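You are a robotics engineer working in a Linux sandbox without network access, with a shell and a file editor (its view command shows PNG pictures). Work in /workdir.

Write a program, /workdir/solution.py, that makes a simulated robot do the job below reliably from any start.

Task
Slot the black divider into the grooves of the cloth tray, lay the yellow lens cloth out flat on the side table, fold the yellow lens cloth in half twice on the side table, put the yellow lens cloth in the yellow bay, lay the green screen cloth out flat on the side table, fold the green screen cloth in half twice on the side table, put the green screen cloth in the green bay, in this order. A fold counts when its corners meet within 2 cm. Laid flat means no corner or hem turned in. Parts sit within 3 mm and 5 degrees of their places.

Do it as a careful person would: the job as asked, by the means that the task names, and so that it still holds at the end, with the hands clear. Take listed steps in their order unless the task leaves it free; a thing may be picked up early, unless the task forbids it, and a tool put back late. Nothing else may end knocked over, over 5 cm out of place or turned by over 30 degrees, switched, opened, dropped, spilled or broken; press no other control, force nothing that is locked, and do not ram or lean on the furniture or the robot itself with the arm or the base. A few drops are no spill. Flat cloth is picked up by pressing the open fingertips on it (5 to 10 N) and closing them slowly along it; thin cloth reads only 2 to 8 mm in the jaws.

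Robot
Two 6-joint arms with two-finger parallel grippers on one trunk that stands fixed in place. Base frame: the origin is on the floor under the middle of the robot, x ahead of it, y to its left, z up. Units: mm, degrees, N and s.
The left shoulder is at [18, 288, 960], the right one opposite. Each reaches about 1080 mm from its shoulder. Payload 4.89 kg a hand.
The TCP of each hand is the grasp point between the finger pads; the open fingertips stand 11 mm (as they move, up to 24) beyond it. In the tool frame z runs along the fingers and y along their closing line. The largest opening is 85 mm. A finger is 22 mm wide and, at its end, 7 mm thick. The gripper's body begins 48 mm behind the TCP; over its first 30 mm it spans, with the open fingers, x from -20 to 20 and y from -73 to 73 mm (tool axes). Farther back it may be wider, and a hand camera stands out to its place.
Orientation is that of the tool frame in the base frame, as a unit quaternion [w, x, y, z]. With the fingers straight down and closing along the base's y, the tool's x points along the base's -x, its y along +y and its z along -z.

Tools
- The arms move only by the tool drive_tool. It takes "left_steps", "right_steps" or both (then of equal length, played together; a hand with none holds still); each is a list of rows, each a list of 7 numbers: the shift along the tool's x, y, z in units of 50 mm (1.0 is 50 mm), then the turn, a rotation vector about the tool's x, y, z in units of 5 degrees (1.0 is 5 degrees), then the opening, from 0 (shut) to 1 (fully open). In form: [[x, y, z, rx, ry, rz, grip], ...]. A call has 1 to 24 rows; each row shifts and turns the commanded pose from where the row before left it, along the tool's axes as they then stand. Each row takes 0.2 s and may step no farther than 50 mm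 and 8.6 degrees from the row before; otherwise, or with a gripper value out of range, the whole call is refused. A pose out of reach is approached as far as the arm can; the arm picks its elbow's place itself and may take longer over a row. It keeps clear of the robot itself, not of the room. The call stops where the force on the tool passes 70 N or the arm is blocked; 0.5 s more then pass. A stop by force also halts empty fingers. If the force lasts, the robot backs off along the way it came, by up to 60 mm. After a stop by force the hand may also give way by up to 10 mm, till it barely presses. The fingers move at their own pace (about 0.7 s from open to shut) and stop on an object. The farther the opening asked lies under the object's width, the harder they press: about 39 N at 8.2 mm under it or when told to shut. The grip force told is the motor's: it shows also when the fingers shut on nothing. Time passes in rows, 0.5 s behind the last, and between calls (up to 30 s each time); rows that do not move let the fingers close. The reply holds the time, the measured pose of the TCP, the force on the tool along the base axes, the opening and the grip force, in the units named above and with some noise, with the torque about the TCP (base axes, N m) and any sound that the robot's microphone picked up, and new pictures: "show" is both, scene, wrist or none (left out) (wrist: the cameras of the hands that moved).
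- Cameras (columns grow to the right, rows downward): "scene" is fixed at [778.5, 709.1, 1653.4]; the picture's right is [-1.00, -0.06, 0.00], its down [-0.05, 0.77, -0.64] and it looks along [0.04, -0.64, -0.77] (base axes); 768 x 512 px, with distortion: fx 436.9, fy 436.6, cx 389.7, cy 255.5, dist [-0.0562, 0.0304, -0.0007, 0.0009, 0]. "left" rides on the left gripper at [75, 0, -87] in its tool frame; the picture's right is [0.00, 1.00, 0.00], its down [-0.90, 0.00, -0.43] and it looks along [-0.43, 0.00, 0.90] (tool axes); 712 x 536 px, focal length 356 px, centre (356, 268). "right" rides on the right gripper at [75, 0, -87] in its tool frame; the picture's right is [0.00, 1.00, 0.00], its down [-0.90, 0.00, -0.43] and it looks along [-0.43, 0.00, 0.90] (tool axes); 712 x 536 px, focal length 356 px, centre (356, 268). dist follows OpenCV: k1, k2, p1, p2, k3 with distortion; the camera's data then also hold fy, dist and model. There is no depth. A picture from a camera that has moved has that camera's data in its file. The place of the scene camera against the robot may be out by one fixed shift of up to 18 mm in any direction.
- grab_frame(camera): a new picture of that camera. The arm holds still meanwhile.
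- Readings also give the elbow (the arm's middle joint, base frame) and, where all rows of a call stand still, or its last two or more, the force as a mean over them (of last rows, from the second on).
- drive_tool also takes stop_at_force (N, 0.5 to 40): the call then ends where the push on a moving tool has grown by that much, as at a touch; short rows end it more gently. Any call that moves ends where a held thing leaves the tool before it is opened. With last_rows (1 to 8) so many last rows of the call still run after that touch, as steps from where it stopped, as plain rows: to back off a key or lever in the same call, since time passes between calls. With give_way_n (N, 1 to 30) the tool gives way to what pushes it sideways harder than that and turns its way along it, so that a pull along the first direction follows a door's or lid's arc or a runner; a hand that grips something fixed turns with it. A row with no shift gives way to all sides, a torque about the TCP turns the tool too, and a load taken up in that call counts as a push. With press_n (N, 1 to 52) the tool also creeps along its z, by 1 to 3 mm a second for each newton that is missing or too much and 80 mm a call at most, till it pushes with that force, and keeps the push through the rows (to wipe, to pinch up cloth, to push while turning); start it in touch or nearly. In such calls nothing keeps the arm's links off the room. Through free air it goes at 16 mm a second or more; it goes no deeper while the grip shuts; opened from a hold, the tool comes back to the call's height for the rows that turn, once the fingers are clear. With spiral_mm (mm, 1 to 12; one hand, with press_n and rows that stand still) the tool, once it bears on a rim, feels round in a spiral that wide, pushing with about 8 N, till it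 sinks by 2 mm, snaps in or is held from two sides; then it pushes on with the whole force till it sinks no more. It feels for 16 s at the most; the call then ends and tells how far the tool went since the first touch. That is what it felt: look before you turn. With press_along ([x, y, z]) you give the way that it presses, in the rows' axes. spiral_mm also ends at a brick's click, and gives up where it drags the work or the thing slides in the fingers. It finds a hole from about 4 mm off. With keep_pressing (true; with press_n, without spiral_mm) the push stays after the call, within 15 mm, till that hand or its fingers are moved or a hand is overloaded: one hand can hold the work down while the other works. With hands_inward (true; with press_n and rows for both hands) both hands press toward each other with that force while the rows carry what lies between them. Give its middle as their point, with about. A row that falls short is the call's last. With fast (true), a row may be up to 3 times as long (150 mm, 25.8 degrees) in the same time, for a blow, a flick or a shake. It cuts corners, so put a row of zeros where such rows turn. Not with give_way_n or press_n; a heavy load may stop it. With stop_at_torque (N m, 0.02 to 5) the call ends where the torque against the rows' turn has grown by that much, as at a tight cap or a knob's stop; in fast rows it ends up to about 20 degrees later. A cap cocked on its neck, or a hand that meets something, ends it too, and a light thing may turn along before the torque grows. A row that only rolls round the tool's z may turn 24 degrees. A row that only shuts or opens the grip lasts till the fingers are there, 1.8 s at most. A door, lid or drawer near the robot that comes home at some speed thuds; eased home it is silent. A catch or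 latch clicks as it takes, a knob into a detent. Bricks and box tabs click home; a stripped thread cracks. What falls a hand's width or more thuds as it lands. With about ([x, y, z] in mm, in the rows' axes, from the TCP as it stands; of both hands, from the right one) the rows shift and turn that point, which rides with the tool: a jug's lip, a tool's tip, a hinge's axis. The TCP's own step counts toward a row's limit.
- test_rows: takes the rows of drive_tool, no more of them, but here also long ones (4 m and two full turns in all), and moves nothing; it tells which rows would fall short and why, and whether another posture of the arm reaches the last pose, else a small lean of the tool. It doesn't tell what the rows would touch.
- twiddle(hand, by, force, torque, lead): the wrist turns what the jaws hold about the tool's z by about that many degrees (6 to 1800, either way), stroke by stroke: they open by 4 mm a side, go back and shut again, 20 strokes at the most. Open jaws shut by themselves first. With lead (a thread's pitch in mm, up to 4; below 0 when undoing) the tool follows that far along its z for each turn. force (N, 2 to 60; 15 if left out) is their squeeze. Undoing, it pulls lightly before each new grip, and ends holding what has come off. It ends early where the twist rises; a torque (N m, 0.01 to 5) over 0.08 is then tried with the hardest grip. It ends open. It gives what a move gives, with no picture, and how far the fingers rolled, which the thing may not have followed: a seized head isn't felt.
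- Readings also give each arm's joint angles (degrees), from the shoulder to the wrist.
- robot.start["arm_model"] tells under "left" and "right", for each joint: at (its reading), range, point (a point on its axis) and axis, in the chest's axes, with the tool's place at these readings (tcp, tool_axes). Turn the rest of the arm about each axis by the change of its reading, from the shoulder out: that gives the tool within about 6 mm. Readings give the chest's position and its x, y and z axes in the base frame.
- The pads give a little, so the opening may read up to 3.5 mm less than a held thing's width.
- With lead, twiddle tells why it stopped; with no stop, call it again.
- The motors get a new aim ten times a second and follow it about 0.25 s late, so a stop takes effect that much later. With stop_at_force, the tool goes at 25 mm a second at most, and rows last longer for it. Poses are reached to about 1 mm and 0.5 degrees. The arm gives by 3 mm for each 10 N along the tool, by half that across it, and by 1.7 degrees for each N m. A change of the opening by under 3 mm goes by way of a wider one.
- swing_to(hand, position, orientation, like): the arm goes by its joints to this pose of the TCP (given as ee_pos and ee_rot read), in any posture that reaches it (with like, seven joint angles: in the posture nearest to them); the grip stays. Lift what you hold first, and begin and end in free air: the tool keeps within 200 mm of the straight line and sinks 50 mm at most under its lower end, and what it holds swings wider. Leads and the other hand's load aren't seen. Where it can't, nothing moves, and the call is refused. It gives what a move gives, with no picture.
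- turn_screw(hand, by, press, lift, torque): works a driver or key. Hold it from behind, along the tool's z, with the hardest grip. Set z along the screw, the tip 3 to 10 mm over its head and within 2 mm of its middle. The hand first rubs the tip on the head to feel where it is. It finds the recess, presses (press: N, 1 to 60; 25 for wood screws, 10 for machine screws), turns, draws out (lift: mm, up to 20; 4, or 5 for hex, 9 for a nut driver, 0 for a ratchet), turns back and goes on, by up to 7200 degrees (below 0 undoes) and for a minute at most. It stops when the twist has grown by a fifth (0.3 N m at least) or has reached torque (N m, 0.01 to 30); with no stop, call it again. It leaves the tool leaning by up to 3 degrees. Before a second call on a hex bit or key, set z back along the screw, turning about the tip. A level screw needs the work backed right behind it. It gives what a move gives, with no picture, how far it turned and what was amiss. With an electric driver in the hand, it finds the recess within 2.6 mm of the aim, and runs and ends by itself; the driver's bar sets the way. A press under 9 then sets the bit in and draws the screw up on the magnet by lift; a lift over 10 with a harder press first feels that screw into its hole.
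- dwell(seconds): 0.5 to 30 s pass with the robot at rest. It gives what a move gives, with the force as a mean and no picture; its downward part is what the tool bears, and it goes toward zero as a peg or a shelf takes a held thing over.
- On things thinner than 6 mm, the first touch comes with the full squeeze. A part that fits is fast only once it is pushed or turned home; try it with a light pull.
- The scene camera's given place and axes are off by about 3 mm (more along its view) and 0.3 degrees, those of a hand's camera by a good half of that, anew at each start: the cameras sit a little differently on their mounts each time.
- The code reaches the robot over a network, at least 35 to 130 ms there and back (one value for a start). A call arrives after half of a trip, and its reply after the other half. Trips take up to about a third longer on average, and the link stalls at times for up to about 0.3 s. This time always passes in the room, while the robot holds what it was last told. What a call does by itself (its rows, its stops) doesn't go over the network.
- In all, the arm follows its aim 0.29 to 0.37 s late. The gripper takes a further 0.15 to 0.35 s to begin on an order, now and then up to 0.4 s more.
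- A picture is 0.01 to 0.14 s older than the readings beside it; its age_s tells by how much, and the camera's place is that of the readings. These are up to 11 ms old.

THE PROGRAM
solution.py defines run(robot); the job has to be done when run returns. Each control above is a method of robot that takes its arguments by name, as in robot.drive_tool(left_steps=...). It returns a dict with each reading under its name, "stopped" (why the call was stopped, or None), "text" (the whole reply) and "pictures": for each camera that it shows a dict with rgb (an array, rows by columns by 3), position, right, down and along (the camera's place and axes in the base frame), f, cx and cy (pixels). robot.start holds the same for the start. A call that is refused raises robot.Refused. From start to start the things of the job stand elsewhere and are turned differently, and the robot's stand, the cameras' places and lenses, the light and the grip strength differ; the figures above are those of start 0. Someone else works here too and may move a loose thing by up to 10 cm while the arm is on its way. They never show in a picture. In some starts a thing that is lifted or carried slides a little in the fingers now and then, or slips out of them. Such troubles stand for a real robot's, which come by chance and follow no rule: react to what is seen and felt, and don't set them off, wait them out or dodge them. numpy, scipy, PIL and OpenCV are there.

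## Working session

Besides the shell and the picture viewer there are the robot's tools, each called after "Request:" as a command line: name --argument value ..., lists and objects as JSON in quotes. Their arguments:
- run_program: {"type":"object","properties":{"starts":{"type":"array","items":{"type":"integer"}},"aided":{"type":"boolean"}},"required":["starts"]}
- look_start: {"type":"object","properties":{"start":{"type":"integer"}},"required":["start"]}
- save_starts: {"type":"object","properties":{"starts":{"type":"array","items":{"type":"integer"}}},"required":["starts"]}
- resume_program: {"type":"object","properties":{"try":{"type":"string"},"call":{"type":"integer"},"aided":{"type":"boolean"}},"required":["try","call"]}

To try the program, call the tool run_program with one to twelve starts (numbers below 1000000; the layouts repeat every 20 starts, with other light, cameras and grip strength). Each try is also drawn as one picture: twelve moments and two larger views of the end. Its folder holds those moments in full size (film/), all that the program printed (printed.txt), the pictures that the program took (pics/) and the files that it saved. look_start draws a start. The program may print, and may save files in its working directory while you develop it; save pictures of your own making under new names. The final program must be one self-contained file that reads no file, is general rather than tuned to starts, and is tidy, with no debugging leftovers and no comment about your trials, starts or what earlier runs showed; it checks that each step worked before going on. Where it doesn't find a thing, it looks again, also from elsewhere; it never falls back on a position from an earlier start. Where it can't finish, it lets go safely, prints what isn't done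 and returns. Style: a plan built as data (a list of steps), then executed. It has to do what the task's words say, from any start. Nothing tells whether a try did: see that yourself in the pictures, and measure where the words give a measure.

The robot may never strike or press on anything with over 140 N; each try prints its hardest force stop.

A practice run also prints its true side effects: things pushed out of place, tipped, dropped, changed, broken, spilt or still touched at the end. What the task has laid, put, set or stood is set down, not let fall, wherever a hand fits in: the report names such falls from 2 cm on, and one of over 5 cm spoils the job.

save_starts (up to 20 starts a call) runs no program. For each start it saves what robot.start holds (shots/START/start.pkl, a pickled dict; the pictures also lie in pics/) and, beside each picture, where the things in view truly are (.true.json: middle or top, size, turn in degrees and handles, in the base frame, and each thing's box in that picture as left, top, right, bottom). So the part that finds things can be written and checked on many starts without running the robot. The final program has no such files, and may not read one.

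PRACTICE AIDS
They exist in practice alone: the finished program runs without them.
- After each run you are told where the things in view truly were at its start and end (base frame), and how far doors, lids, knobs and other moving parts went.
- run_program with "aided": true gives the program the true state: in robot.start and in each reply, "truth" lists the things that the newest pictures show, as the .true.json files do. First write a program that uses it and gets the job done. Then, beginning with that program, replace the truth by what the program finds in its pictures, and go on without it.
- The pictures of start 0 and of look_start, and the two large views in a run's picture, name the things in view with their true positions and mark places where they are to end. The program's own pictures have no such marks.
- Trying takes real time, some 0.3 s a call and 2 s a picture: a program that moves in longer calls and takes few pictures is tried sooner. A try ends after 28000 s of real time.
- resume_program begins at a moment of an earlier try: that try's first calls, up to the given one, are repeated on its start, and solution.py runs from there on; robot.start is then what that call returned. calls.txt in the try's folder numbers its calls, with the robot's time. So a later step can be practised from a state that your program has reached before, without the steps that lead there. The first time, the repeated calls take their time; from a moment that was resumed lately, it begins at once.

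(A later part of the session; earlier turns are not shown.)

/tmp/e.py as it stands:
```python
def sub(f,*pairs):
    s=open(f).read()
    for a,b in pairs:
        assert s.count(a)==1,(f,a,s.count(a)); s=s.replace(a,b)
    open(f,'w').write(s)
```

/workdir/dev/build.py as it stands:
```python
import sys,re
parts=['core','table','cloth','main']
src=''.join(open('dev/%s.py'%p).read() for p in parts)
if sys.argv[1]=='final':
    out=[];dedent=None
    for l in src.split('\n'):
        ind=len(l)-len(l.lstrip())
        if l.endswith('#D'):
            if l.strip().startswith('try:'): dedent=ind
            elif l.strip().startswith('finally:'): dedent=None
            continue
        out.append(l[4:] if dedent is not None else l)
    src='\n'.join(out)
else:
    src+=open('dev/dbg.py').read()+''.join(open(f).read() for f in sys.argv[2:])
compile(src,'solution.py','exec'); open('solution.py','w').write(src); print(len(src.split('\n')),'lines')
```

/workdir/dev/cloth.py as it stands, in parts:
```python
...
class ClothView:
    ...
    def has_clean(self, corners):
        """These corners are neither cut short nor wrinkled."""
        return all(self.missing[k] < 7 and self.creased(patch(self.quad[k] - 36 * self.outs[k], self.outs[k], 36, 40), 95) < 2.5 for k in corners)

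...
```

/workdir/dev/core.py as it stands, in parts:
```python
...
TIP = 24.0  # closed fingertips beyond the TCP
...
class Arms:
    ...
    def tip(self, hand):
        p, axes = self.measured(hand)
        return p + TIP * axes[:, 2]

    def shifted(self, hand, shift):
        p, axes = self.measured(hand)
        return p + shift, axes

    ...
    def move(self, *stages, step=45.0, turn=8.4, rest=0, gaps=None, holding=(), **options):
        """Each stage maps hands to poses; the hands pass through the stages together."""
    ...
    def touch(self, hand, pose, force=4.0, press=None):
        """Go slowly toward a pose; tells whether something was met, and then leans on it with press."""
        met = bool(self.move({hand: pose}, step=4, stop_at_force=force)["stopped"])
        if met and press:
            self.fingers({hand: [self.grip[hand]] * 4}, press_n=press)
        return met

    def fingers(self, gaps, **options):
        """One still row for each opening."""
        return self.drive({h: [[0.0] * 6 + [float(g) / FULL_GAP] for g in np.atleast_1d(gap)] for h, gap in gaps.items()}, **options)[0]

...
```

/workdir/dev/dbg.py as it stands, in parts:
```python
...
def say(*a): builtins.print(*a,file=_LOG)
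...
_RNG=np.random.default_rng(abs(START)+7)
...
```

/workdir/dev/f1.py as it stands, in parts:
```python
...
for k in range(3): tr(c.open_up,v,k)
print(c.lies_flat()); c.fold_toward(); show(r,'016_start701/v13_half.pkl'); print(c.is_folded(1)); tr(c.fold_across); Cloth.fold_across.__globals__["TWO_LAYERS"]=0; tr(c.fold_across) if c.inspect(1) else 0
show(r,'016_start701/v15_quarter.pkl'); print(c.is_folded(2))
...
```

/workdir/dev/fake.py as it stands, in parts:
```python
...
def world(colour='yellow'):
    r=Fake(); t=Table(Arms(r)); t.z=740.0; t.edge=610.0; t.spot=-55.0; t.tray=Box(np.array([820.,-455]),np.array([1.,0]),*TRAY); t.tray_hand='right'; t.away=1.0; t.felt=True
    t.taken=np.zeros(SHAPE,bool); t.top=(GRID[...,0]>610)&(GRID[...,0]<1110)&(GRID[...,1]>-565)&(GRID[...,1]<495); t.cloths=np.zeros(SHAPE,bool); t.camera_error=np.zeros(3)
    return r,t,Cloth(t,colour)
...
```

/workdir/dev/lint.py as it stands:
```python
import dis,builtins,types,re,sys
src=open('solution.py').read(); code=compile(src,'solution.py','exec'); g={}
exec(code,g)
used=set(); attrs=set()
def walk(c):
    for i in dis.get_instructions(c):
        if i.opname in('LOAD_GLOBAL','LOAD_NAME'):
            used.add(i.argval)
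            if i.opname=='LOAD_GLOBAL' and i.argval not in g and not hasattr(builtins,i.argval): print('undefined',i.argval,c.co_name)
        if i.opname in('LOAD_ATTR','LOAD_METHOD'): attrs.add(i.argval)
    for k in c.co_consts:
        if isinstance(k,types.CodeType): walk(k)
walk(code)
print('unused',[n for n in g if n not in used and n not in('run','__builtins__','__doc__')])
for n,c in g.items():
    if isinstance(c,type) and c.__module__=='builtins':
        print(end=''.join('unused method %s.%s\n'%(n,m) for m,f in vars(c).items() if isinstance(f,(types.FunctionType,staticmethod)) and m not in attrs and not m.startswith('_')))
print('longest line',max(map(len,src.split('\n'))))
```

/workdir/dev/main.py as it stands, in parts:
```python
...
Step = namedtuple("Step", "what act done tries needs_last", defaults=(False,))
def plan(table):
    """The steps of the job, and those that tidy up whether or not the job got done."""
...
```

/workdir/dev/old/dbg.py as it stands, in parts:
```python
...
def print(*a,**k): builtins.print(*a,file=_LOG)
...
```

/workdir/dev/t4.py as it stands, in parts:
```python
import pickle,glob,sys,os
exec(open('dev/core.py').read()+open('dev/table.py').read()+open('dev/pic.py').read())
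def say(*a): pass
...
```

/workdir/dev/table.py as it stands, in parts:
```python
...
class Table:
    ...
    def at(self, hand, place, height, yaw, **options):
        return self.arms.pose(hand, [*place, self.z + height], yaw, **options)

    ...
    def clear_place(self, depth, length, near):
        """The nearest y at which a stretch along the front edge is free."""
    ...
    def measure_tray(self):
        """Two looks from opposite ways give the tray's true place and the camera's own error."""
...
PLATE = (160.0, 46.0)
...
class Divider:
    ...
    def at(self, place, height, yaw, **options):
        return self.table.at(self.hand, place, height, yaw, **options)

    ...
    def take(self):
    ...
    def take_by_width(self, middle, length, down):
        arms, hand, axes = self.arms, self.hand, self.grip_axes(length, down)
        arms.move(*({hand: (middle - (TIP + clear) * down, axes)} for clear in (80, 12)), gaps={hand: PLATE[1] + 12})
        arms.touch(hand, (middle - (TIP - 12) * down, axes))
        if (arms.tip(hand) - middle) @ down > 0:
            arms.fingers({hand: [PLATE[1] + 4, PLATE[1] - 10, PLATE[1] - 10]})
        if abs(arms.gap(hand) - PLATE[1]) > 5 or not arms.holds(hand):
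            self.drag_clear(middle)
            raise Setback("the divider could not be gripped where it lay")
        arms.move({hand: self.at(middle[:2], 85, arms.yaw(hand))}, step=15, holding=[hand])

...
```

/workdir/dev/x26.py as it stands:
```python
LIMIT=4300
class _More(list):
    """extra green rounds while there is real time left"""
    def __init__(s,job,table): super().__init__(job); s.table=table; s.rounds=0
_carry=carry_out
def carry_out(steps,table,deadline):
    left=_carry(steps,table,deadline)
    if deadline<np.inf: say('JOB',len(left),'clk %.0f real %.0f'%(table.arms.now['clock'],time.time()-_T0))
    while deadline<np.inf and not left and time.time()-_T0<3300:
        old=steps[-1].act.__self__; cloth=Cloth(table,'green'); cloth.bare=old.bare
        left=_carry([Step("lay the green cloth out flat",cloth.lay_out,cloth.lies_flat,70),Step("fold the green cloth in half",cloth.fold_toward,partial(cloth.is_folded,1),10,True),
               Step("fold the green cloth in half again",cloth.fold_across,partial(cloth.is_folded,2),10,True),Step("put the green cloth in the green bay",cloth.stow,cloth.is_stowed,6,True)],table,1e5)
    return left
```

View /tmp/hc.png

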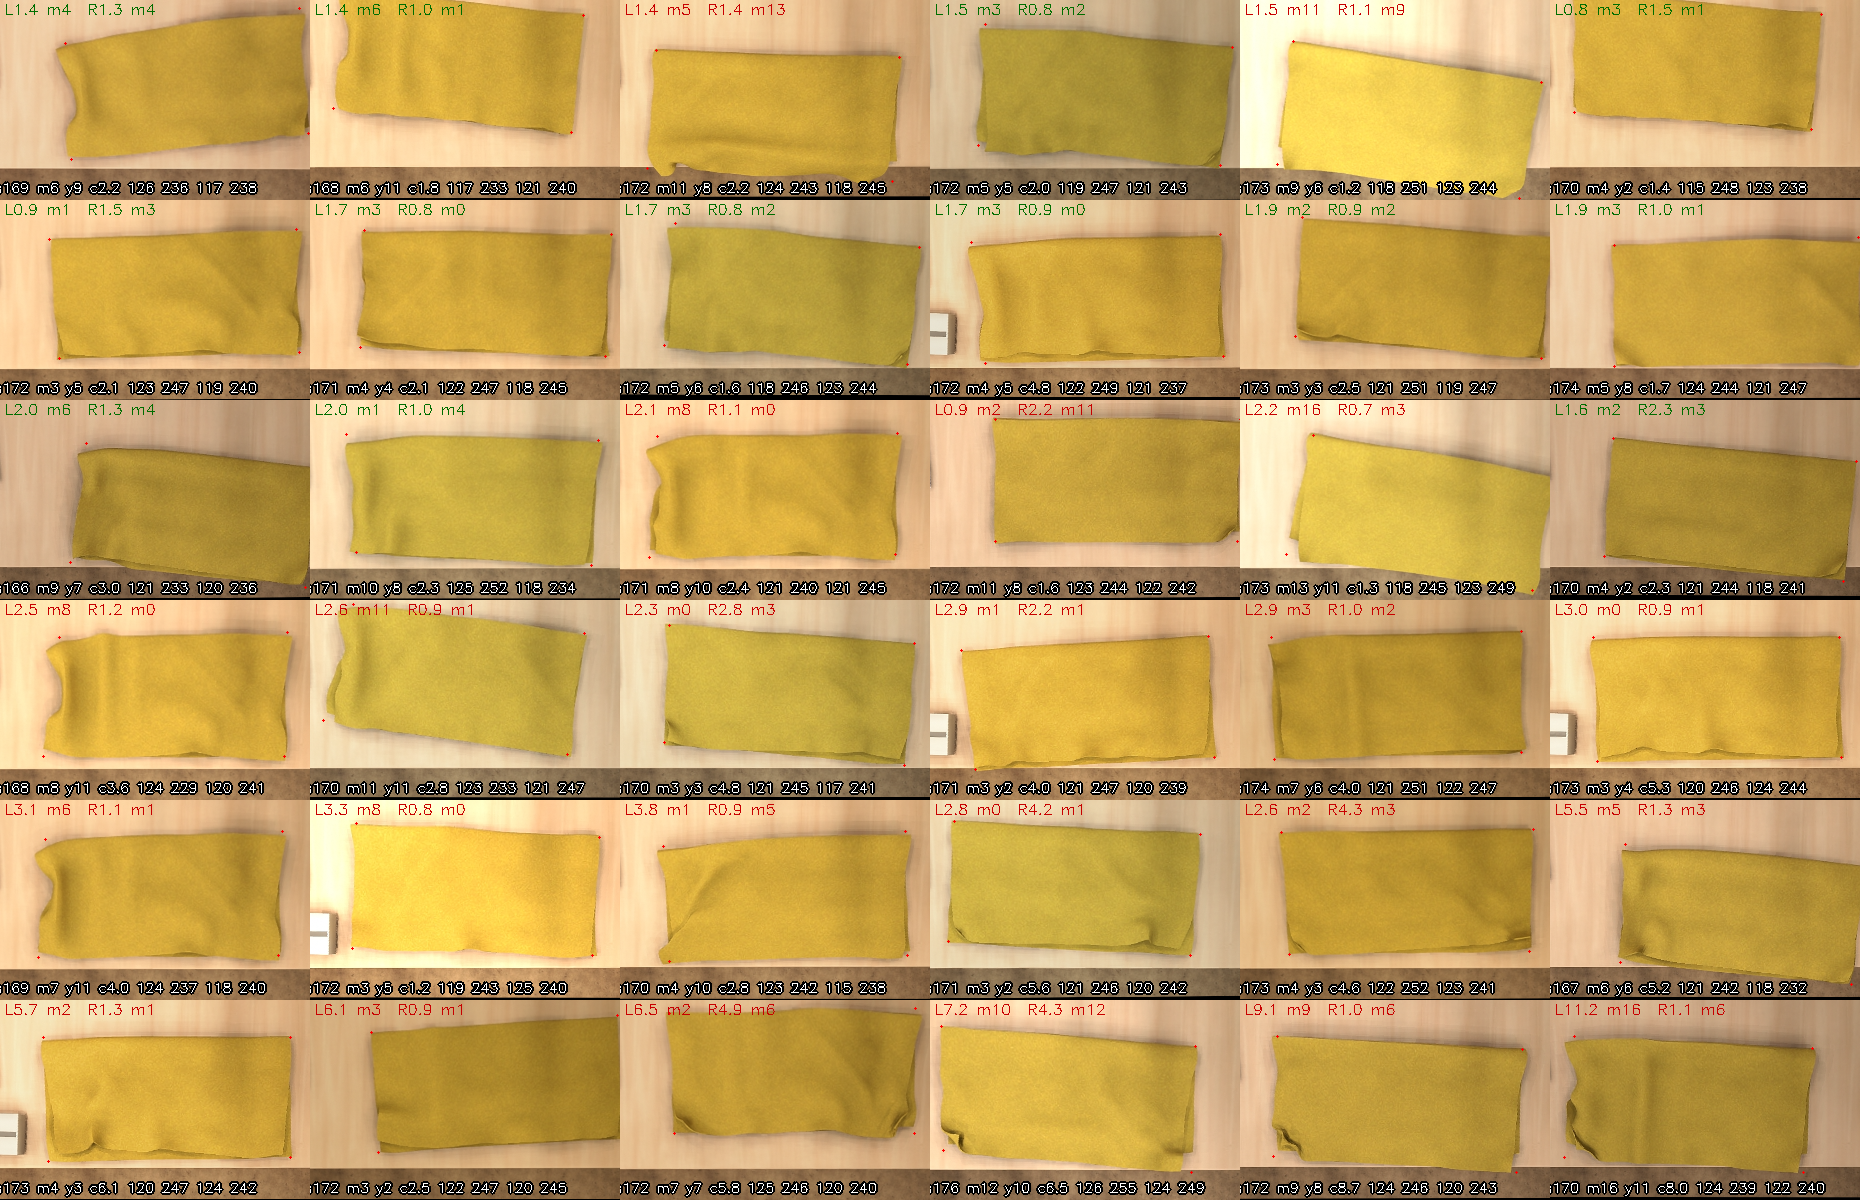

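```bash
cd /workdir; sed -i 's/36, 40), 95) < 2.5 for k/36, 40), 95) < 3.5 for k/' dev/cloth.py; grep -n "" runs/030_start858/log.txt | sed -n 18,95p | cut -c1-210; sed -n 1,5p runs/030_start858/calls.txt; wc -l runs/030_start858/calls.txt; cat dev/x27d.py
```

```text
18:#11 t43 clk 34.7 L[15] [618, 276, 1024] e1 F[-0.1, 0.4, 0.9] g85.0 R[15] [698, -189, 913] e1 F[0.3, 0.8, 0.1] g85.0
19:  line ([697.1, -186.9], 159, 7)
20:#12 t45 clk 37.1 R[4] [698, -186, 822] e1 F[-0.4, 0.2, -0.4] g34.5
21:#13 t46 clk 39.4 R[8] [697, -187, 792] e0 F[0.3, -0.4, 0.1] g34.5
22:#14 t48 clk 40.9 R[1] [697, -186, 792] e0 F[0.0, 0.5, 0.5] g2.9
23:#15 t51 clk 42.8 R[6] [696, -187, 859] e1 F[0.2, -0.3, -0.3] g0.1
24:SETBACK the grip was lost
25:#16 t52 clk 44.2 R[1] [697, -187, 859] e1 F[1.1, 0.1, 0.1] g20.0
26:#17 t53 clk 45.5 R[3] [697, -187, 874] e1 F[1.0, 0.5, 0.2] g20.0
27:#18 t55 clk 47.0 R[4] [697, -187, 928] e1 F[-1.0, -0.3, -0.4] g60.0
28:#19 t59 clk 49.6 R[9] [819, -430, 930] e1 F[0.0, 0.0, -0.2] g84.6
29:  tray [ 818.5 -455. ] -0.00 [327.  156.  327.  156.1]
30:  seated line at -3.5 contrast 0.96
31:STEP slot the divider into the tray 1 clk 50
32:#20 t63 clk 53.0 L[13] [691, 190, 1154] e1 F[-0.5, 0.0, -0.3] g85.0 R[13] [689, -191, 1155] e2 F[0.6, 0.0, 0.1] g84.6
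33:#21 t70 clk 57.7 L[16] [618, 276, 1024] e1 F[0.0, -0.5, 0.3] g85.0 R[16] [744, -174, 912] e1 F[0.4, 0.8, 0.1] g84.6
34:  line None
35:#22 t73 clk 59.6 R[5] [631, -188, 933] e1 F[0.7, 0.3, 0.9] g84.6
36:#23 t76 clk 61.3 R[5] [734, -146, 934] e0 F[0.3, 0.4, 0.2] g84.6
37:#24 t78 clk 63.1 R[5] [834, -104, 933] e1 F[-0.7, 0.0, -0.1] g84.6
38:   T []
39:FIT 3.00 [747.4, -180.9, 746.6, 114.5, -2.7, 8.8]
40:#25 t82 clk 66.0 R[6] [754, -180, 783] e1 F[-1.0, 0.2, -0.3] g58.0
41:#26 t84 clk 67.9 R[7] [751, -181, 769] e10 F[-1.1, -0.4, -0.1] g58.0 STOP stopped in row 7 (right hand): the force on the tool changed by as muc
42:#27 t88 clk 70.0 R[3] [751, -181, 769] e11 F[-1.2, -0.9, 2.1] g36.4
43:#28 t90 clk 71.5 R[1] [751, -181, 768] e10 F[1.0, 0.8, 0.0] g56.4
44:#29 t92 clk 72.8 R[3] [751, -181, 784] e1 F[0.0, -0.1, 0.8] g56.4
45:#30 t93 clk 74.3 R[4] [751, -180, 838] e1 F[0.3, -0.3, 0.8] g60.4
46:#31 t95 clk 76.3 R[3] [748, -181, 786] e1 F[0.4, 0.2, -0.5] g0.0
47:#32 t97 clk 78.5 R[6] [748, -181, 767] e3 F[0.1, 1.2, 1.2] g0.0 STOP stopped in row 6 (right hand): the force on the tool changed by as muc
48:#33 t101 clk 80.8 R[8] [738, -123, 766] e1 F[0.1, -1.3, 3.4] g0.0
49:SETBACK the divider could not be gripped where it lay
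50:#34 t102 clk 82.1 R[1] [739, -123, 767] e1 F[0.7, 1.4, 3.5] g19.5
51:#35 t103 clk 83.5 R[3] [738, -122, 780] e3 F[-0.7, 0.1, -0.4] g20.2
52:#36 t104 clk 85.0 R[4] [738, -123, 835] e1 F[-0.3, -0.7, -0.8] g59.9
53:#37 t109 clk 87.7 R[10] [818, -431, 926] e3 F[0.1, -0.3, 0.2] g84.8
54:  tray [ 818.5 -455. ] -0.00 [327. 156. 327. 156.]
55:  seated line at -4.0 contrast 0.96
56:STEP slot the divider into the tray 2 clk 88
57:#38 t113 clk 91.2 L[13] [690, 190, 1154] e1 F[-0.2, -0.1, -0.1] g85.0 R[13] [691, -189, 1154] e2 F[-0.6, 0.5, -1.0] g84.8
58:#39 t119 clk 95.8 L[16] [619, 275, 1025] e1 F[0.4, -0.1, -0.8] g85.0 R[16] [737, -109, 914] e2 F[-0.6, -0.1, 0.4] g84.8
59:  line None
60:#40 t122 clk 97.8 R[5] [623, -124, 934] e1 F[0.2, 1.1, -0.7] g84.8
61:#41 t125 clk 99.5 R[5] [724, -81, 934] e2 F[-0.2, 0.2, 1.1] g84.8
62:#42 t128 clk 101.2 R[5] [828, -42, 933] e1 F[-0.5, -0.2, -0.4] g84.8
63:   T []
64:FIT 2.61 [741.6, -124.1, 740.3, 112.2, -0.5, -0.4]
65:#43 t131 clk 104.1 R[7] [742, -125, 777] e1 F[1.1, -0.4, 0.7] g58.0
66:#44 t133 clk 105.6 R[7] [742, -124, 768] e15 F[-0.3, 0.0, 0.8] g58.0 STOP stopped in row 5 (right hand): the force on the tool changed by as muc
67:#45 t134 clk 106.9 R[1] [741, -124, 768] e15 F[0.8, 0.3, -0.4] g78.0
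68:#46 t136 clk 108.3 R[3] [742, -125, 783] e0 F[-0.1, 1.1, 0.6] g78.0
69:#47 t137 clk 109.8 R[4] [742, -124, 838] e1 F[-0.2, 0.0, 0.5] g78.0
70:#48 t139 clk 111.8 R[3] [741, -124, 779] e1 F[-0.4, 0.3, 0.2] g0.1
71:#49 t141 clk 113.5 R[4] [742, -124, 767] e3 F[0.1, -1.2, 0.6] g0.1 STOP stopped in row 4 (right hand): the force on the tool changed by as muc
72:#50 t144 clk 115.0 R[4] [736, -94, 767] e1 F[-0.6, -1.2, 4.1] g0.1
73:SETBACK the divider could not be gripped where it lay
74:#51 t145 clk 116.7 R[1] [736, -94, 767] e0 F[-0.1, 0.6, 0.1] g20.0
75:#52 t146 clk 118.1 R[3] [735, -94, 782] e2 F[0.0, 0.2, -0.8] g20.0
76:#53 t147 clk 119.6 R[4] [736, -94, 835] e0 F[0.0, -0.7, -0.6] g59.9
77:#54 t151 clk 122.3 R[10] [818, -430, 928] e1 F[-0.1, -0.3, -0.5] g84.7
78:  tray [ 818.7 -455. ] 0.00 [325.8 156.  327.4 156. ]
79:  seated line at -3.5 contrast 0.97
80:STEP slot the divider into the tray 3 clk 122
81:#55 t155 clk 125.8 L[13] [690, 190, 1154] e0 F[0.7, -0.1, -0.1] g85.0 R[13] [690, -188, 1153] e2 F[0.3, 0.3, 0.9] g84.7
82:#56 t160 clk 130.2 L[16] [618, 275, 1024] e1 F[-0.5, 0.1, 0.3] g85.0 R[16] [730, -84, 913] e1 F[-0.2, -0.2, 0.1] g84.7
83:  line None
84:#57 t162 clk 132.1 R[5] [618, -97, 933] e1 F[0.2, -0.4, -0.9] g84.7
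85:#58 t165 clk 133.8 R[5] [719, -56, 935] e2 F[0.2, 0.3, 0.1] g84.7
86:#59 t168 clk 135.5 R[5] [822, -14, 933] e1 F[0.0, 0.2, 0.0] g84.7
87:   T []
88:FIT 2.66 [735.1, -93.1, 739.8, 111.9, 2.1, -0.7]
89:#60 t170 clk 138.4 R[7] [734, -92, 776] e1 F[1.2, -0.7, 0.2] g57.8
90:#61 t171 clk 140.2 R[6] [734, -92, 760] e8 F[-0.3, -0.3, 0.3] g57.8 STOP stopped in row 6 (right hand): the force on the tool changed by as muc
91:#62 t173 clk 142.2 R[3] [734, -92, 762] e11 F[-1.6, -0.8, 7.6] g46.0
92:#63 t175 clk 144.5 R[7] [735, -93, 845] e4 F[-0.1, -0.6, -0.5] g36.5 STOP stopped in row 7 (right hand): the held thing left the tool; the comma || heard: thud
93:SETBACK the grip was lost
94:#64 t176 clk 145.8 R[1] [735, -93, 845] e4 F[0.8, -0.2, -0.2] g56.4
95:#65 t177 clk 147.1 R[3] [735, -94, 861] e0 F[-0.1, -0.6, 0.0] g56.4
1 2.8 s drive_tool
2 6.6 s drive_tool
3 9.6 s drive_tool
4 11.1 s drive_tool
5 14.4 s drive_tool
504 runs/030_start858/calls.txt
def run(robot):
    t=Table(Arms(robot)); t.survey(); t.z+=75; c=Cloth(t,'yellow'); arms=t.arms; Arms.holds=lambda s,h:True; global SHOTS; SHOTS=False
    Cloth.slid=lambda *a:np.zeros(2)
    def grasp(self,grips,opening=OPENING):
        idle={h:t.aside(h) for h in HANDS if h not in grips}
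        arms.move({**{h:self.pinch_poses(h,g)[1] for h,g in grips.items()},**idle},gaps=dict.fromkeys(grips,0.0))
    Cloth.grasp=grasp
    import types
    for k,(ang,dy) in enumerate(((0,0),(12,-40),(-12,30))):
        w=toward(ang); m=np.array([750,t.spot+dy]); q=np.array([m+121*(a*w+b*across(w)) for a,b in((-1,-1),(1,-1),(1,1),(-1,1))])
        V=lambda q:types.SimpleNamespace(quad=q,tips=q,outs=[unit(unit(q[k]-q[k-1])+unit(q[k]-q[k-3])) for k in range(4)])
        globals()['vary']=lambda tag,*o:o[-1]
        for f in (lambda:(setattr(c,'view',V(q)),c.fold_toward(),c.inspect(1)),
                  lambda:(setattr(c,'view',V(np.array([q[0],(q[0]+q[1])/2,(q[2]+q[3])/2,q[3]]))),c.fold_across(),c.inspect(2)),
                  lambda:c.take_packet(np.array([t.edge-30,q[0,1]]),toward(45+ang))):
            say('PART',k)
            try: f()
            except Setback as e: say('SETBACK',e)
        arms.move({h:t.aside(h) for h in HANDS})
```

```bash
cd /workdir; cat > /tmp/ed2.py <<'EOF'
exec(open('/tmp/e.py').read())
sub('dev/table.py',
('''        arms.touch(hand, (middle - (TIP - 12) * down, axes))
        if (arms.tip(hand) - middle) @ down > 0:
            arms.fingers({hand: [PLATE[1] + 4, PLATE[1] - 10, PLATE[1] - 10]})
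''','''        pressing = {"press_n": 6} if arms.touch(hand, (middle - (TIP - 12) * down, axes), press=6) else {}
        if (arms.tip(hand) - middle) @ down > 0:
            arms.fingers({hand: PLATE[1] + np.array([8, 4, 0, -4, -10, -10])}, **pressing)
'''))
EOF
python /tmp/ed2.py; cat > dev/x31d.py <<'EOF'
LIMIT=420
def dplan(job,table): return job[:2]
EOF
python dev/build.py dev dev/x31d.py
```

```text
1614 lines
```

Request:
resume_program --try "030_start858" --call 19

```text
start 858: the program ran to its end; ended at 139 s after 40 calls; force stops 0; side effects: none; picture: runs/031_start858/film.png
truly, at the start (base frame, mm): black divider middle [698.0, -186.0, 767.0], turned -77.0 degrees; yellow lens cloth middle [875.0, 17.0, 759.0]; side table top [860.0, -35.0, 740.0], turned 0.0 degrees; yellow bay top [734.0, -455.0, 744.0], turned -90.0 degrees; green screen cloth middle [827.0, -300.0, 757.0]; green bay top [905.0, -455.0, 744.0], turned -90.0 degrees; cloth tray middle [820.0, -455.0, 760.0], turned -90.0 degrees; divider stand middle [698.0, -184.0, 747.0], turned -77.0 degrees; microfibre cloth middle [861.0, 271.0, 743.0]
truly, at the end (base frame, mm): black divider middle [819.0, -458.0, 767.0], turned -90.0 degrees; yellow lens cloth middle [875.0, 17.0, 759.0]; side table top [860.0, -35.0, 740.0], turned 0.0 degrees; yellow bay top [734.0, -457.0, 744.0], turned -90.0 degrees; green screen cloth middle [827.0, -300.0, 757.0]; green bay top [905.0, -457.0, 744.0], turned -90.0 degrees; cloth tray middle [820.0, -457.0, 760.0], turned -90.0 degrees; divider stand middle [696.0, -185.0, 747.0], turned -76.0 degrees; microfibre cloth middle [861.0, 271.0, 743.0]
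All steps are done and checked.
```

```bash
cd /workdir; cut -c1-170 runs/031_start858/log.txt | sed -n 10,42p; cat > dev/x32.py <<'EOF'
LIMIT=4500
EOF
sed -i 's/Cloth.fold_across.__globals__\["TWO_LAYERS"\]=0; //' dev/f1.py; python dev/build.py dev dev/x26.py; python dev/f1.py 2>&1 | grep -v '^#\|view d' | tail -32; python dev/lint.py
```

```text
#6 t64 clk 67.7 R[10] [821, -468, 929] e1 F[-0.3, -0.2, -0.5] g84.8
#7 t69 clk 70.8 R[12] [823, -491, 929] e1 F[0.2, 0.2, -0.2] g84.8
  tray [ 816. -454.] 0.00 [326. 156. 326. 156.]
#8 t72 clk 73.8 R[11] [816, -454, 929] e1 F[-0.5, -0.1, -0.5] g84.8
#9 t78 clk 77.0 R[12] [815, -429, 929] e1 F[-0.5, 0.8, -0.2] g84.8
  tray [ 821.5 -456. ] 0.01 [327.  156.  327.  156.1]
TRAY Box(middle=array([ 818.75003815, -455.00694275]), way=array([9.99999990e-01, 1.39708977e-04]), length=340.0, width=168.0) error [ 0.99915848 -2.75287565  0.00567501]
#10 t84 clk 80.5 L[13] [690, 191, 1154] e1 F[-0.3, -0.3, -0.5] g84.8 R[13] [690, -191, 1155] e1 F[0.7, 0.5, -0.1] g84.8
#11 t91 clk 84.9 L[15] [620, 276, 1023] e1 F[0.2, -0.4, -0.4] g84.8 R[15] [697, -188, 914] e1 F[-0.8, 0.0, 1.0] g84.8
  line ([696.7, -186.9], 160, 8)
#12 t93 clk 86.8 R[5] [697, -186, 822] e1 F[-0.2, 0.2, 0.0] g34.3
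#13 t96 clk 89.1 R[8] [697, -187, 791] e1 F[0.6, -0.6, 0.3] g34.3
#14 t98 clk 90.6 R[1] [696, -187, 792] e1 F[-0.2, 0.1, 1.1] g2.9
#15 t101 clk 92.6 R[6] [697, -188, 859] e1 F[-0.1, -1.0, -0.5] g2.9
#16 t106 clk 95.1 R[9] [818, -430, 929] e1 F[-0.6, 0.6, -0.2] g2.9
  tray [ 818.3 -455.2] 0.14 [327.4 155.5 325.7 157.2]
#17 t111 clk 97.0 R[5] [733, -381, 853] e1 F[-0.6, 0.6, -1.4] g2.9
  plate end 79.8
#18 t114 clk 98.9 R[6] [819, -457, 842] e0 F[0.3, -0.1, -0.3] g2.9
#19 t117 clk 100.2 R[3] [818, -456, 835] e1 F[0.5, 0.6, 0.7] g2.9
#20 t120 clk 102.8 R[9] [819, -456, 826] e1 F[0.7, 0.2, 0.2] g2.9
#21 t124 clk 104.1 R[3] [819, -460, 825] e2 F[-0.5, 3.4, 0.8] g2.9
#22 t129 clk 107.2 R[12] [819, -458, 816] e1 F[1.1, 2.7, 0.5] g2.9
#23 t132 clk 109.3 R[7] [820, -458, 796] e7 F[0.0, -0.5, 0.9] g2.9 STOP stopped in row 7 (right hand): the force on the tool changed by as muc
#24 t135 clk 111.2 R[6] [820, -458, 796] e7 F[-1.2, 3.3, 8.7] g2.9
INSERT 0 depth 7.8
#25 t137 clk 113.0 R[1] [820, -458, 796] e7 F[0.5, 0.3, 0.1] g22.7
#26 t140 clk 114.3 R[3] [820, -460, 808] e4 F[0.6, 0.6, -0.3] g22.7
#27 t141 clk 115.9 R[4] [820, -458, 862] e1 F[0.0, -0.1, -0.2] g59.9
#28 t144 clk 117.4 R[4] [820, -430, 929] e1 F[0.1, -0.3, -0.3] g84.9
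  tray [ 818. -457.] -0.00 [326. 156. 326. 156.]
  seated line at 0.0 contrast 0.31
  seated line at 0.5 contrast 0.53
1625 lines
PINCH open_up [('r', 5.0, 5.0)]
  taut at 328
PINCH pick_up [('r', 5.0, 5.0)]
  trail length 330 flaw 0.2 worst 0.0
PINCH open_up [('l', 5.0, 5.0)]
  taut at 328
  trail length 304 flaw 0.5 worst 9.0
NOTE N1.2
PINCH open_up [('r', 5.0, 5.0)]
  taut at 328
True
PINCH fold_toward [('l', 5.0, 5.0), ('r', 5.0, 5.0)]
  slid [-0.8  2.6]
  slid [-0.7 -0.6]
NOTE half iron
False
VARY G2
PINCH fold_across [('r', 5.0, 5.0)]
VARY S0
VARY G0
PINCH fold_across [('r', 5.0, 5.0)]
VARY S1
False
NOTE relay
PINCH lay_out [('l', 5.0, 5.0), ('r', 5.0, 5.0)]
[774. -75.]
True
NOTE undo
VARY U0
PINCH lay_out [('r', 5.0, 5.0), ('l', 5.0, 5.0)]
  taut at 328
END OK
unused ['traceback', 'dtruth', '_More']
longest line 258
```

```bash
cd /workdir; cat > dev/x32.py <<'EOF'
LIMIT=4600
def dplan(job,table):
    divider=job[1].act.__self__; arms=table.arms
    def lay():
        table.measure_tray(); divider.take(); hand=divider.hand
        y=table.clear_place(110,190,table.spot); yaw=table.away*90+float(_RNG.uniform(-20,20))
        arms.move({hand:table.at(hand,(table.edge+55,y),80,yaw)},{hand:table.at(hand,(table.edge+55,y),22,yaw,lean=(50,0))},step=25)
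        arms.fingers({hand:40.0}); arms.move({hand:arms.shifted(hand,(-30,0,30))},{hand:table.at(hand,(table.edge+40,y),150,yaw)})
        say('LAID')
    return job[:1]+[Step('lay the plate flat',lay,lambda:True,1)]+job[1:]
EOF
python dev/build.py dev dev/x26.py dev/x32.py; python - <<'EOF'
exec(open('/workdir/dev/fake.py').read())
r,t,c=world(); job,_=plan(t); job=dplan(job,t); t.measure_tray=lambda:None; d=job[2].act.__self__; d.take=lambda:None
job[1].act(); print('ok')
EOF
```

```text
1635 lines
#1 t0 clk 5.5 R[24] [647, -55, 777] e0 F[-0.6, -0.3, 0.9] g85.0 || 
#2 t0 clk 6.4 R[1] [647, -55, 777] e0 F[-0.6, -0.3, 0.9] g40.0 || 
#3 t0 clk 8.7 R[8] [650, -55, 914] e0 F[-0.6, -0.3, 0.9] g40.0 || 
LAID
ok
```

Request:
run_program --starts '[868,869,870,871,872,873,874,875,876,877,878,879]'

```text
start 868: the program ran to its end; ended at 1002 s after 396 calls; force stops 0; side effects: screen cloth on the floor; picture: runs/032_start868/film.png
truly, at the start (base frame, mm): black divider middle [708.0, -196.0, 767.0], turned -113.0 degrees; yellow lens cloth middle [875.0, 17.0, 759.0]; side table top [860.0, -35.0, 740.0], turned 0.0 degrees; yellow bay top [734.0, -455.0, 744.0], turned -90.0 degrees; green screen cloth middle [827.0, -300.0, 757.0]; green bay top [905.0, -455.0, 744.0], turned -90.0 degrees; cloth tray middle [820.0, -455.0, 760.0], turned -90.0 degrees; microfibre cloth middle [861.0, 271.0, 743.0]; divider stand middle [708.0, -195.0, 747.0], turned -113.0 degrees
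truly, at the end (base frame, mm): black divider middle [820.0, -459.0, 767.0], turned -90.0 degrees; yellow lens cloth middle [748.0, -456.0, 750.0]; side table top [860.0, -35.0, 740.0], turned 0.0 degrees; yellow bay top [735.0, -458.0, 744.0], turned -90.0 degrees; green screen cloth middle [549.0, 239.0, 10.0]; green bay top [906.0, -458.0, 744.0], turned -90.0 degrees; cloth tray middle [820.0, -458.0, 760.0], turned -90.0 degrees; divider stand middle [711.0, -196.0, 747.0], turned -115.0 degrees; microfibre cloth middle [861.0, 271.0, 743.0]
Giving up: the green cloth is lost.
Not done: lay the green cloth out flat; fold the green cloth in half; fold the green cloth in half again; put the green cloth in the green bay

start 869: the program ran to its end; ended at 1822 s after 693 calls; force stops 0; side effects: none; picture: runs/032_start869/film.png
truly, at the start (base frame, mm): black divider middle [724.0, -210.0, 767.0], turned -92.0 degrees; yellow lens cloth middle [875.0, 17.0, 759.0]; side table top [860.0, -35.0, 740.0], turned 0.0 degrees; yellow bay top [734.0, -455.0, 744.0], turned -90.0 degrees; green screen cloth middle [827.0, -300.0, 757.0]; green bay top [905.0, -455.0, 744.0], turned -90.0 degrees; divider stand middle [724.0, -209.0, 747.0], turned -92.0 degrees; cloth tray middle [820.0, -455.0, 760.0], turned -90.0 degrees; microfibre cloth middle [861.0, 271.0, 743.0]
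truly, at the end (base frame, mm): black divider middle [821.0, -456.0, 767.0], turned -90.0 degrees; yellow lens cloth middle [751.0, -451.0, 750.0]; side table top [860.0, -35.0, 740.0], turned 0.0 degrees; yellow bay top [735.0, -457.0, 744.0], turned -90.0 degrees; green screen cloth middle [783.0, -77.0, 747.0]; green bay top [906.0, -457.0, 744.0], turned -90.0 degrees; cloth tray middle [820.0, -457.0, 760.0], turned -90.0 degrees; divider stand middle [721.0, -211.0, 747.0], turned -91.0 degrees; microfibre cloth middle [861.0, 271.0, 743.0]
Not done: lay the green cloth out flat; fold the green cloth in half; fold the green cloth in half again; put the green cloth in the green bay

start 870: the program ran to its end; ended at 1569 s after 615 calls; force stops 0; side effects: none; picture: runs/032_start870/film.png
truly, at the start (base frame, mm): black divider middle [709.0, -214.0, 767.0], turned -89.0 degrees; yellow lens cloth middle [875.0, 17.0, 759.0]; side table top [860.0, -35.0, 740.0], turned 0.0 degrees; yellow bay top [734.0, -455.0, 744.0], turned -90.0 degrees; green screen cloth middle [827.0, -300.0, 757.0]; green bay top [905.0, -455.0, 744.0], turned -90.0 degrees; cloth tray middle [820.0, -455.0, 760.0], turned -90.0 degrees; divider stand middle [709.0, -213.0, 747.0], turned -89.0 degrees; microfibre cloth middle [861.0, 271.0, 743.0]
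truly, at the end (base frame, mm): black divider middle [820.0, -458.0, 767.0], turned -90.0 degrees; yellow lens cloth middle [781.0, -150.0, 747.0]; side table top [860.0, -35.0, 740.0], turned 0.0 degrees; yellow bay top [734.0, -458.0, 744.0], turned -90.0 degrees; green screen cloth middle [848.0, -299.0, 756.0]; green bay top [905.0, -458.0, 744.0], turned -90.0 degrees; cloth tray middle [820.0, -458.0, 760.0], turned -90.0 degrees; divider stand middle [710.0, -212.0, 747.0], turned -89.0 degrees; microfibre cloth middle [861.0, 271.0, 743.0]
Not done: fold the yellow cloth in half; fold the yellow cloth in half again; put the yellow cloth in the yellow bay; lay the green cloth out flat; fold the green cloth in half; fold the green cloth in half again; put the green cloth in the green bay

start 871: the program ran to its end; ended at 1321 s after 512 calls; force stops 1, the hardest at 87 N; side effects: none; picture: runs/032_start871/film.png
truly, at the start (base frame, mm): black divider middle [666.0, -176.0, 767.0], turned -88.0 degrees; yellow lens cloth middle [875.0, 17.0, 759.0]; side table top [860.0, -35.0, 740.0], turned 0.0 degrees; yellow bay top [734.0, -455.0, 744.0], turned -90.0 degrees; green screen cloth middle [827.0, -300.0, 757.0]; green bay top [905.0, -455.0, 744.0], turned -90.0 degrees; divider stand middle [666.0, -174.0, 747.0], turned -88.0 degrees; microfibre cloth middle [861.0, 271.0, 743.0]
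truly, at the end (base frame, mm): black divider middle [820.0, -459.0, 767.0], turned -90.0 degrees; yellow lens cloth middle [742.0, -455.0, 749.0]; side table top [860.0, -35.0, 740.0], turned 0.0 degrees; yellow bay top [734.0, -458.0, 744.0], turned -90.0 degrees; green screen cloth middle [913.0, -460.0, 750.0]; green bay top [905.0, -458.0, 744.0], turned -90.0 degrees; cloth tray middle [820.0, -458.0, 760.0], turned -90.0 degrees; divider stand middle [666.0, -177.0, 747.0], turned -90.0 degrees; microfibre cloth middle [860.0, 270.0, 743.0]
All steps are done and checked.

start 872: the program ran to its end; ended at 1634 s after 629 calls; force stops 0; side effects: none; picture: runs/032_start872/film.png
truly, at the start (base frame, mm): black divider middle [698.0, -210.0, 767.0], turned -109.0 degrees; yellow lens cloth middle [875.0, 17.0, 759.0]; side table top [860.0, -35.0, 740.0], turned 0.0 degrees; yellow bay top [734.0, -455.0, 744.0], turned -90.0 degrees; green screen cloth middle [827.0, -300.0, 757.0]; green bay top [905.0, -455.0, 744.0], turned -90.0 degrees; divider stand middle [699.0, -209.0, 747.0], turned -109.0 degrees; cloth tray middle [820.0, -455.0, 760.0], turned -90.0 degrees
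truly, at the end (base frame, mm): black divider middle [819.0, -460.0, 767.0], turned -90.0 degrees; yellow lens cloth middle [746.0, -459.0, 749.0]; side table top [860.0, -35.0, 740.0], turned 0.0 degrees; yellow bay top [734.0, -459.0, 744.0], turned -90.0 degrees; green screen cloth middle [793.0, -131.0, 749.0]; green bay top [905.0, -459.0, 744.0], turned -90.0 degrees; cloth tray middle [819.0, -459.0, 760.0], turned -90.0 degrees; divider stand middle [695.0, -209.0, 747.0], turned -109.0 degrees; microfibre cloth middle [861.0, 271.0, 743.0]
Not done: lay the green cloth out flat; fold the green cloth in half; fold the green cloth in half again; put the green cloth in the green bay

start 873: the program ran to its end; ended at 1699 s after 647 calls; force stops 0; side effects: none; picture: runs/032_start873/film.png
truly, at the start (base frame, mm): black divider middle [673.0, -210.0, 767.0], turned -77.0 degrees; yellow lens cloth middle [875.0, 17.0, 759.0]; side table top [860.0, -35.0, 740.0], turned 0.0 degrees; yellow bay top [734.0, -455.0, 744.0], turned -90.0 degrees; green screen cloth middle [827.0, -300.0, 757.0]; green bay top [905.0, -455.0, 744.0], turned -90.0 degrees; cloth tray middle [820.0, -455.0, 760.0], turned -90.0 degrees; divider stand middle [672.0, -209.0, 747.0], turned -77.0 degrees
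truly, at the end (base frame, mm): black divider middle [820.0, -461.0, 767.0], turned -90.0 degrees; yellow lens cloth middle [738.0, -465.0, 748.0]; side table top [860.0, -35.0, 740.0], turned 0.0 degrees; yellow bay top [735.0, -460.0, 744.0], turned -90.0 degrees; green screen cloth middle [781.0, -126.0, 744.0]; green bay top [906.0, -460.0, 744.0], turned -90.0 degrees; divider stand middle [672.0, -208.0, 747.0], turned -78.0 degrees; cloth tray middle [820.0, -460.0, 760.0], turned -90.0 degrees; microfibre cloth middle [861.0, 271.0, 743.0]
Not done: lay the green cloth out flat; fold the green cloth in half; fold the green cloth in half again; put the green cloth in the green bay

start 874: the program ran to its end; ended at 1616 s after 610 calls; force stops 0; side effects: none; picture: runs/032_start874/film.png
truly, at the start (base frame, mm): black divider middle [721.0, -204.0, 767.0], turned -102.0 degrees; yellow lens cloth middle [875.0, 17.0, 759.0]; side table top [860.0, -35.0, 740.0], turned 0.0 degrees; yellow bay top [734.0, -455.0, 744.0], turned -90.0 degrees; green screen cloth middle [827.0, -300.0, 757.0]; green bay top [905.0, -455.0, 744.0], turned -90.0 degrees; cloth tray middle [820.0, -455.0, 760.0], turned -90.0 degrees; divider stand middle [722.0, -203.0, 747.0], turned -102.0 degrees; microfibre cloth middle [861.0, 271.0, 743.0]
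truly, at the end (base frame, mm): black divider middle [820.0, -459.0, 767.0], turned -90.0 degrees; yellow lens cloth middle [736.0, -466.0, 750.0]; side table top [860.0, -35.0, 740.0], turned 0.0 degrees; yellow bay top [734.0, -458.0, 744.0], turned -90.0 degrees; green screen cloth middle [811.0, -130.0, 745.0]; green bay top [905.0, -458.0, 744.0], turned -90.0 degrees; cloth tray middle [820.0, -458.0, 760.0], turned -90.0 degrees; divider stand middle [724.0, -203.0, 747.0], turned -100.0 degrees; microfibre cloth middle [861.0, 271.0, 743.0]
Not done: lay the green cloth out flat; fold the green cloth in half; fold the green cloth in half again; put the green cloth in the green bay

start 875: the program ran to its end; ended at 1461 s after 575 calls; force stops 1, the hardest at 85 N; side effects: none; picture: runs/032_start875/film.png
truly, at the start (base frame, mm): black divider middle [736.0, -168.0, 767.0], turned -88.0 degrees; yellow lens cloth middle [875.0, 17.0, 759.0]; side table top [860.0, -35.0, 740.0], turned 0.0 degrees; yellow bay top [734.0, -455.0, 744.0], turned -90.0 degrees; green screen cloth middle [827.0, -300.0, 757.0]; green bay top [905.0, -455.0, 744.0], turned -90.0 degrees; divider stand middle [736.0, -167.0, 747.0], turned -88.0 degrees; cloth tray middle [820.0, -455.0, 760.0], turned -90.0 degrees
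truly, at the end (base frame, mm): black divider middle [820.0, -458.0, 767.0], turned -90.0 degrees; yellow lens cloth middle [745.0, -460.0, 749.0]; side table top [860.0, -35.0, 740.0], turned 0.0 degrees; yellow bay top [735.0, -457.0, 744.0], turned -90.0 degrees; green screen cloth middle [915.0, -460.0, 749.0]; green bay top [906.0, -457.0, 744.0], turned -90.0 degrees; cloth tray middle [820.0, -457.0, 760.0], turned -90.0 degrees; microfibre cloth middle [861.0, 271.0, 743.0]; divider stand middle [734.0, -169.0, 747.0], turned -88.0 degrees
All steps are done and checked.

start 876: the program ran to its end; ended at 1595 s after 630 calls; force stops 0; side effects: none; picture: runs/032_start876/film.png
truly, at the start (base frame, mm): black divider middle [733.0, -211.0, 767.0], turned -91.0 degrees; yellow lens cloth middle [875.0, 17.0, 759.0]; side table top [860.0, -35.0, 740.0], turned 0.0 degrees; yellow bay top [734.0, -455.0, 744.0], turned -90.0 degrees; green screen cloth middle [828.0, -299.0, 757.0]; green bay top [905.0, -455.0, 744.0], turned -90.0 degrees; cloth tray middle [820.0, -455.0, 760.0], turned -90.0 degrees; divider stand middle [733.0, -210.0, 747.0], turned -91.0 degrees
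truly, at the end (base frame, mm): 
Not done: lay the green cloth out flat; fold the green cloth in half; fold the green cloth in half again; put the green cloth in the green bay

start 877: the program ran to its end; ended at 1578 s after 629 calls; force stops 0; side effects: none; picture: runs/032_start877/film.png
truly, at the start (base frame, mm): black divider middle [648.0, -209.0, 767.0], turned -90.0 degrees; yellow lens cloth middle [875.0, 17.0, 759.0]; side table top [860.0, -35.0, 740.0], turned 0.0 degrees; yellow bay top [734.0, -455.0, 744.0], turned -90.0 degrees; green screen cloth middle [827.0, -300.0, 757.0]; green bay top [905.0, -455.0, 744.0], turned -90.0 degrees; divider stand middle [647.0, -208.0, 747.0], turned -90.0 degrees
truly, at the end (base frame, mm): black divider middle [820.0, -458.0, 767.0], turned -90.0 degrees; yellow lens cloth middle [814.0, -38.0, 745.0]; side table top [860.0, -35.0, 740.0], turned 0.0 degrees; yellow bay top [734.0, -457.0, 744.0], turned -90.0 degrees; green screen cloth middle [856.0, -301.0, 754.0]; green bay top [905.0, -457.0, 744.0], turned -90.0 degrees; divider stand middle [646.0, -208.0, 747.0], turned -90.0 degrees; cloth tray middle [820.0, -457.0, 760.0], turned -90.0 degrees; microfibre cloth middle [861.0, 271.0, 743.0]
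Not done: lay the yellow cloth out flat; fold the yellow cloth in half; fold the yellow cloth in half again; put the yellow cloth in the yellow bay; lay the green cloth out flat; fold the green cloth in half; fold the green cloth in half again; put the green cloth in the green bay

start 878: the program ran to its end; ended at 1636 s after 657 calls; force stops 0; side effects: none; picture: runs/032_start878/film.png
truly, at the start (base frame, mm): black divider middle [698.0, -186.0, 767.0], turned -77.0 degrees; yellow lens cloth middle [875.0, 17.0, 759.0]; side table top [860.0, -35.0, 740.0], turned 0.0 degrees; yellow bay top [734.0, -455.0, 744.0], turned -90.0 degrees; green screen cloth middle [827.0, -300.0, 757.0]; green bay top [905.0, -455.0, 744.0], turned -90.0 degrees; cloth tray middle [820.0, -455.0, 760.0], turned -90.0 degrees; divider stand middle [698.0, -184.0, 747.0], turned -77.0 degrees
truly, at the end (base frame, mm): black divider middle [820.0, -459.0, 767.0], turned -90.0 degrees; yellow lens cloth middle [741.0, -452.0, 749.0]; side table top [860.0, -35.0, 740.0], turned 0.0 degrees; yellow bay top [734.0, -459.0, 744.0], turned -90.0 degrees; green screen cloth middle [747.0, -63.0, 747.0]; green bay top [905.0, -459.0, 744.0], turned -90.0 degrees; cloth tray middle [820.0, -459.0, 760.0], turned -90.0 degrees; divider stand middle [699.0, -181.0, 747.0], turned -76.0 degrees; microfibre cloth middle [861.0, 271.0, 743.0]
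Not done: lay the green cloth out flat; fold the green cloth in half; fold the green cloth in half again; put the green cloth in the green bay

start 879: the program ran to its end; ended at 1675 s after 641 calls; force stops 0; side effects: none; picture: runs/032_start879/film.png
truly, at the start (base frame, mm): black divider middle [662.0, -204.0, 767.0], turned -100.0 degrees; yellow lens cloth middle [875.0, 17.0, 759.0]; side table top [860.0, -35.0, 740.0], turned 0.0 degrees; yellow bay top [734.0, -455.0, 744.0], turned -90.0 degrees; green screen cloth middle [827.0, -300.0, 757.0]; green bay top [905.0, -455.0, 744.0], turned -90.0 degrees; divider stand middle [663.0, -203.0, 747.0], turned -100.0 degrees; cloth tray middle [820.0, -455.0, 760.0], turned -90.0 degrees
truly, at the end (base frame, mm): black divider middle [820.0, -459.0, 767.0], turned -90.0 degrees; yellow lens cloth middle [746.0, -458.0, 750.0]; side table top [860.0, -35.0, 740.0], turned 0.0 degrees; yellow bay top [734.0, -458.0, 744.0], turned -90.0 degrees; green screen cloth middle [738.0, -179.0, 752.0]; green bay top [905.0, -458.0, 744.0], turned -90.0 degrees; divider stand middle [663.0, -203.0, 747.0], turned -99.0 degrees; cloth tray middle [820.0, -458.0, 760.0], turned -90.0 degrees; microfibre cloth middle [861.0, 271.0, 743.0]
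Not done: fold the green cloth in half again; put the green cloth in the green bay
```

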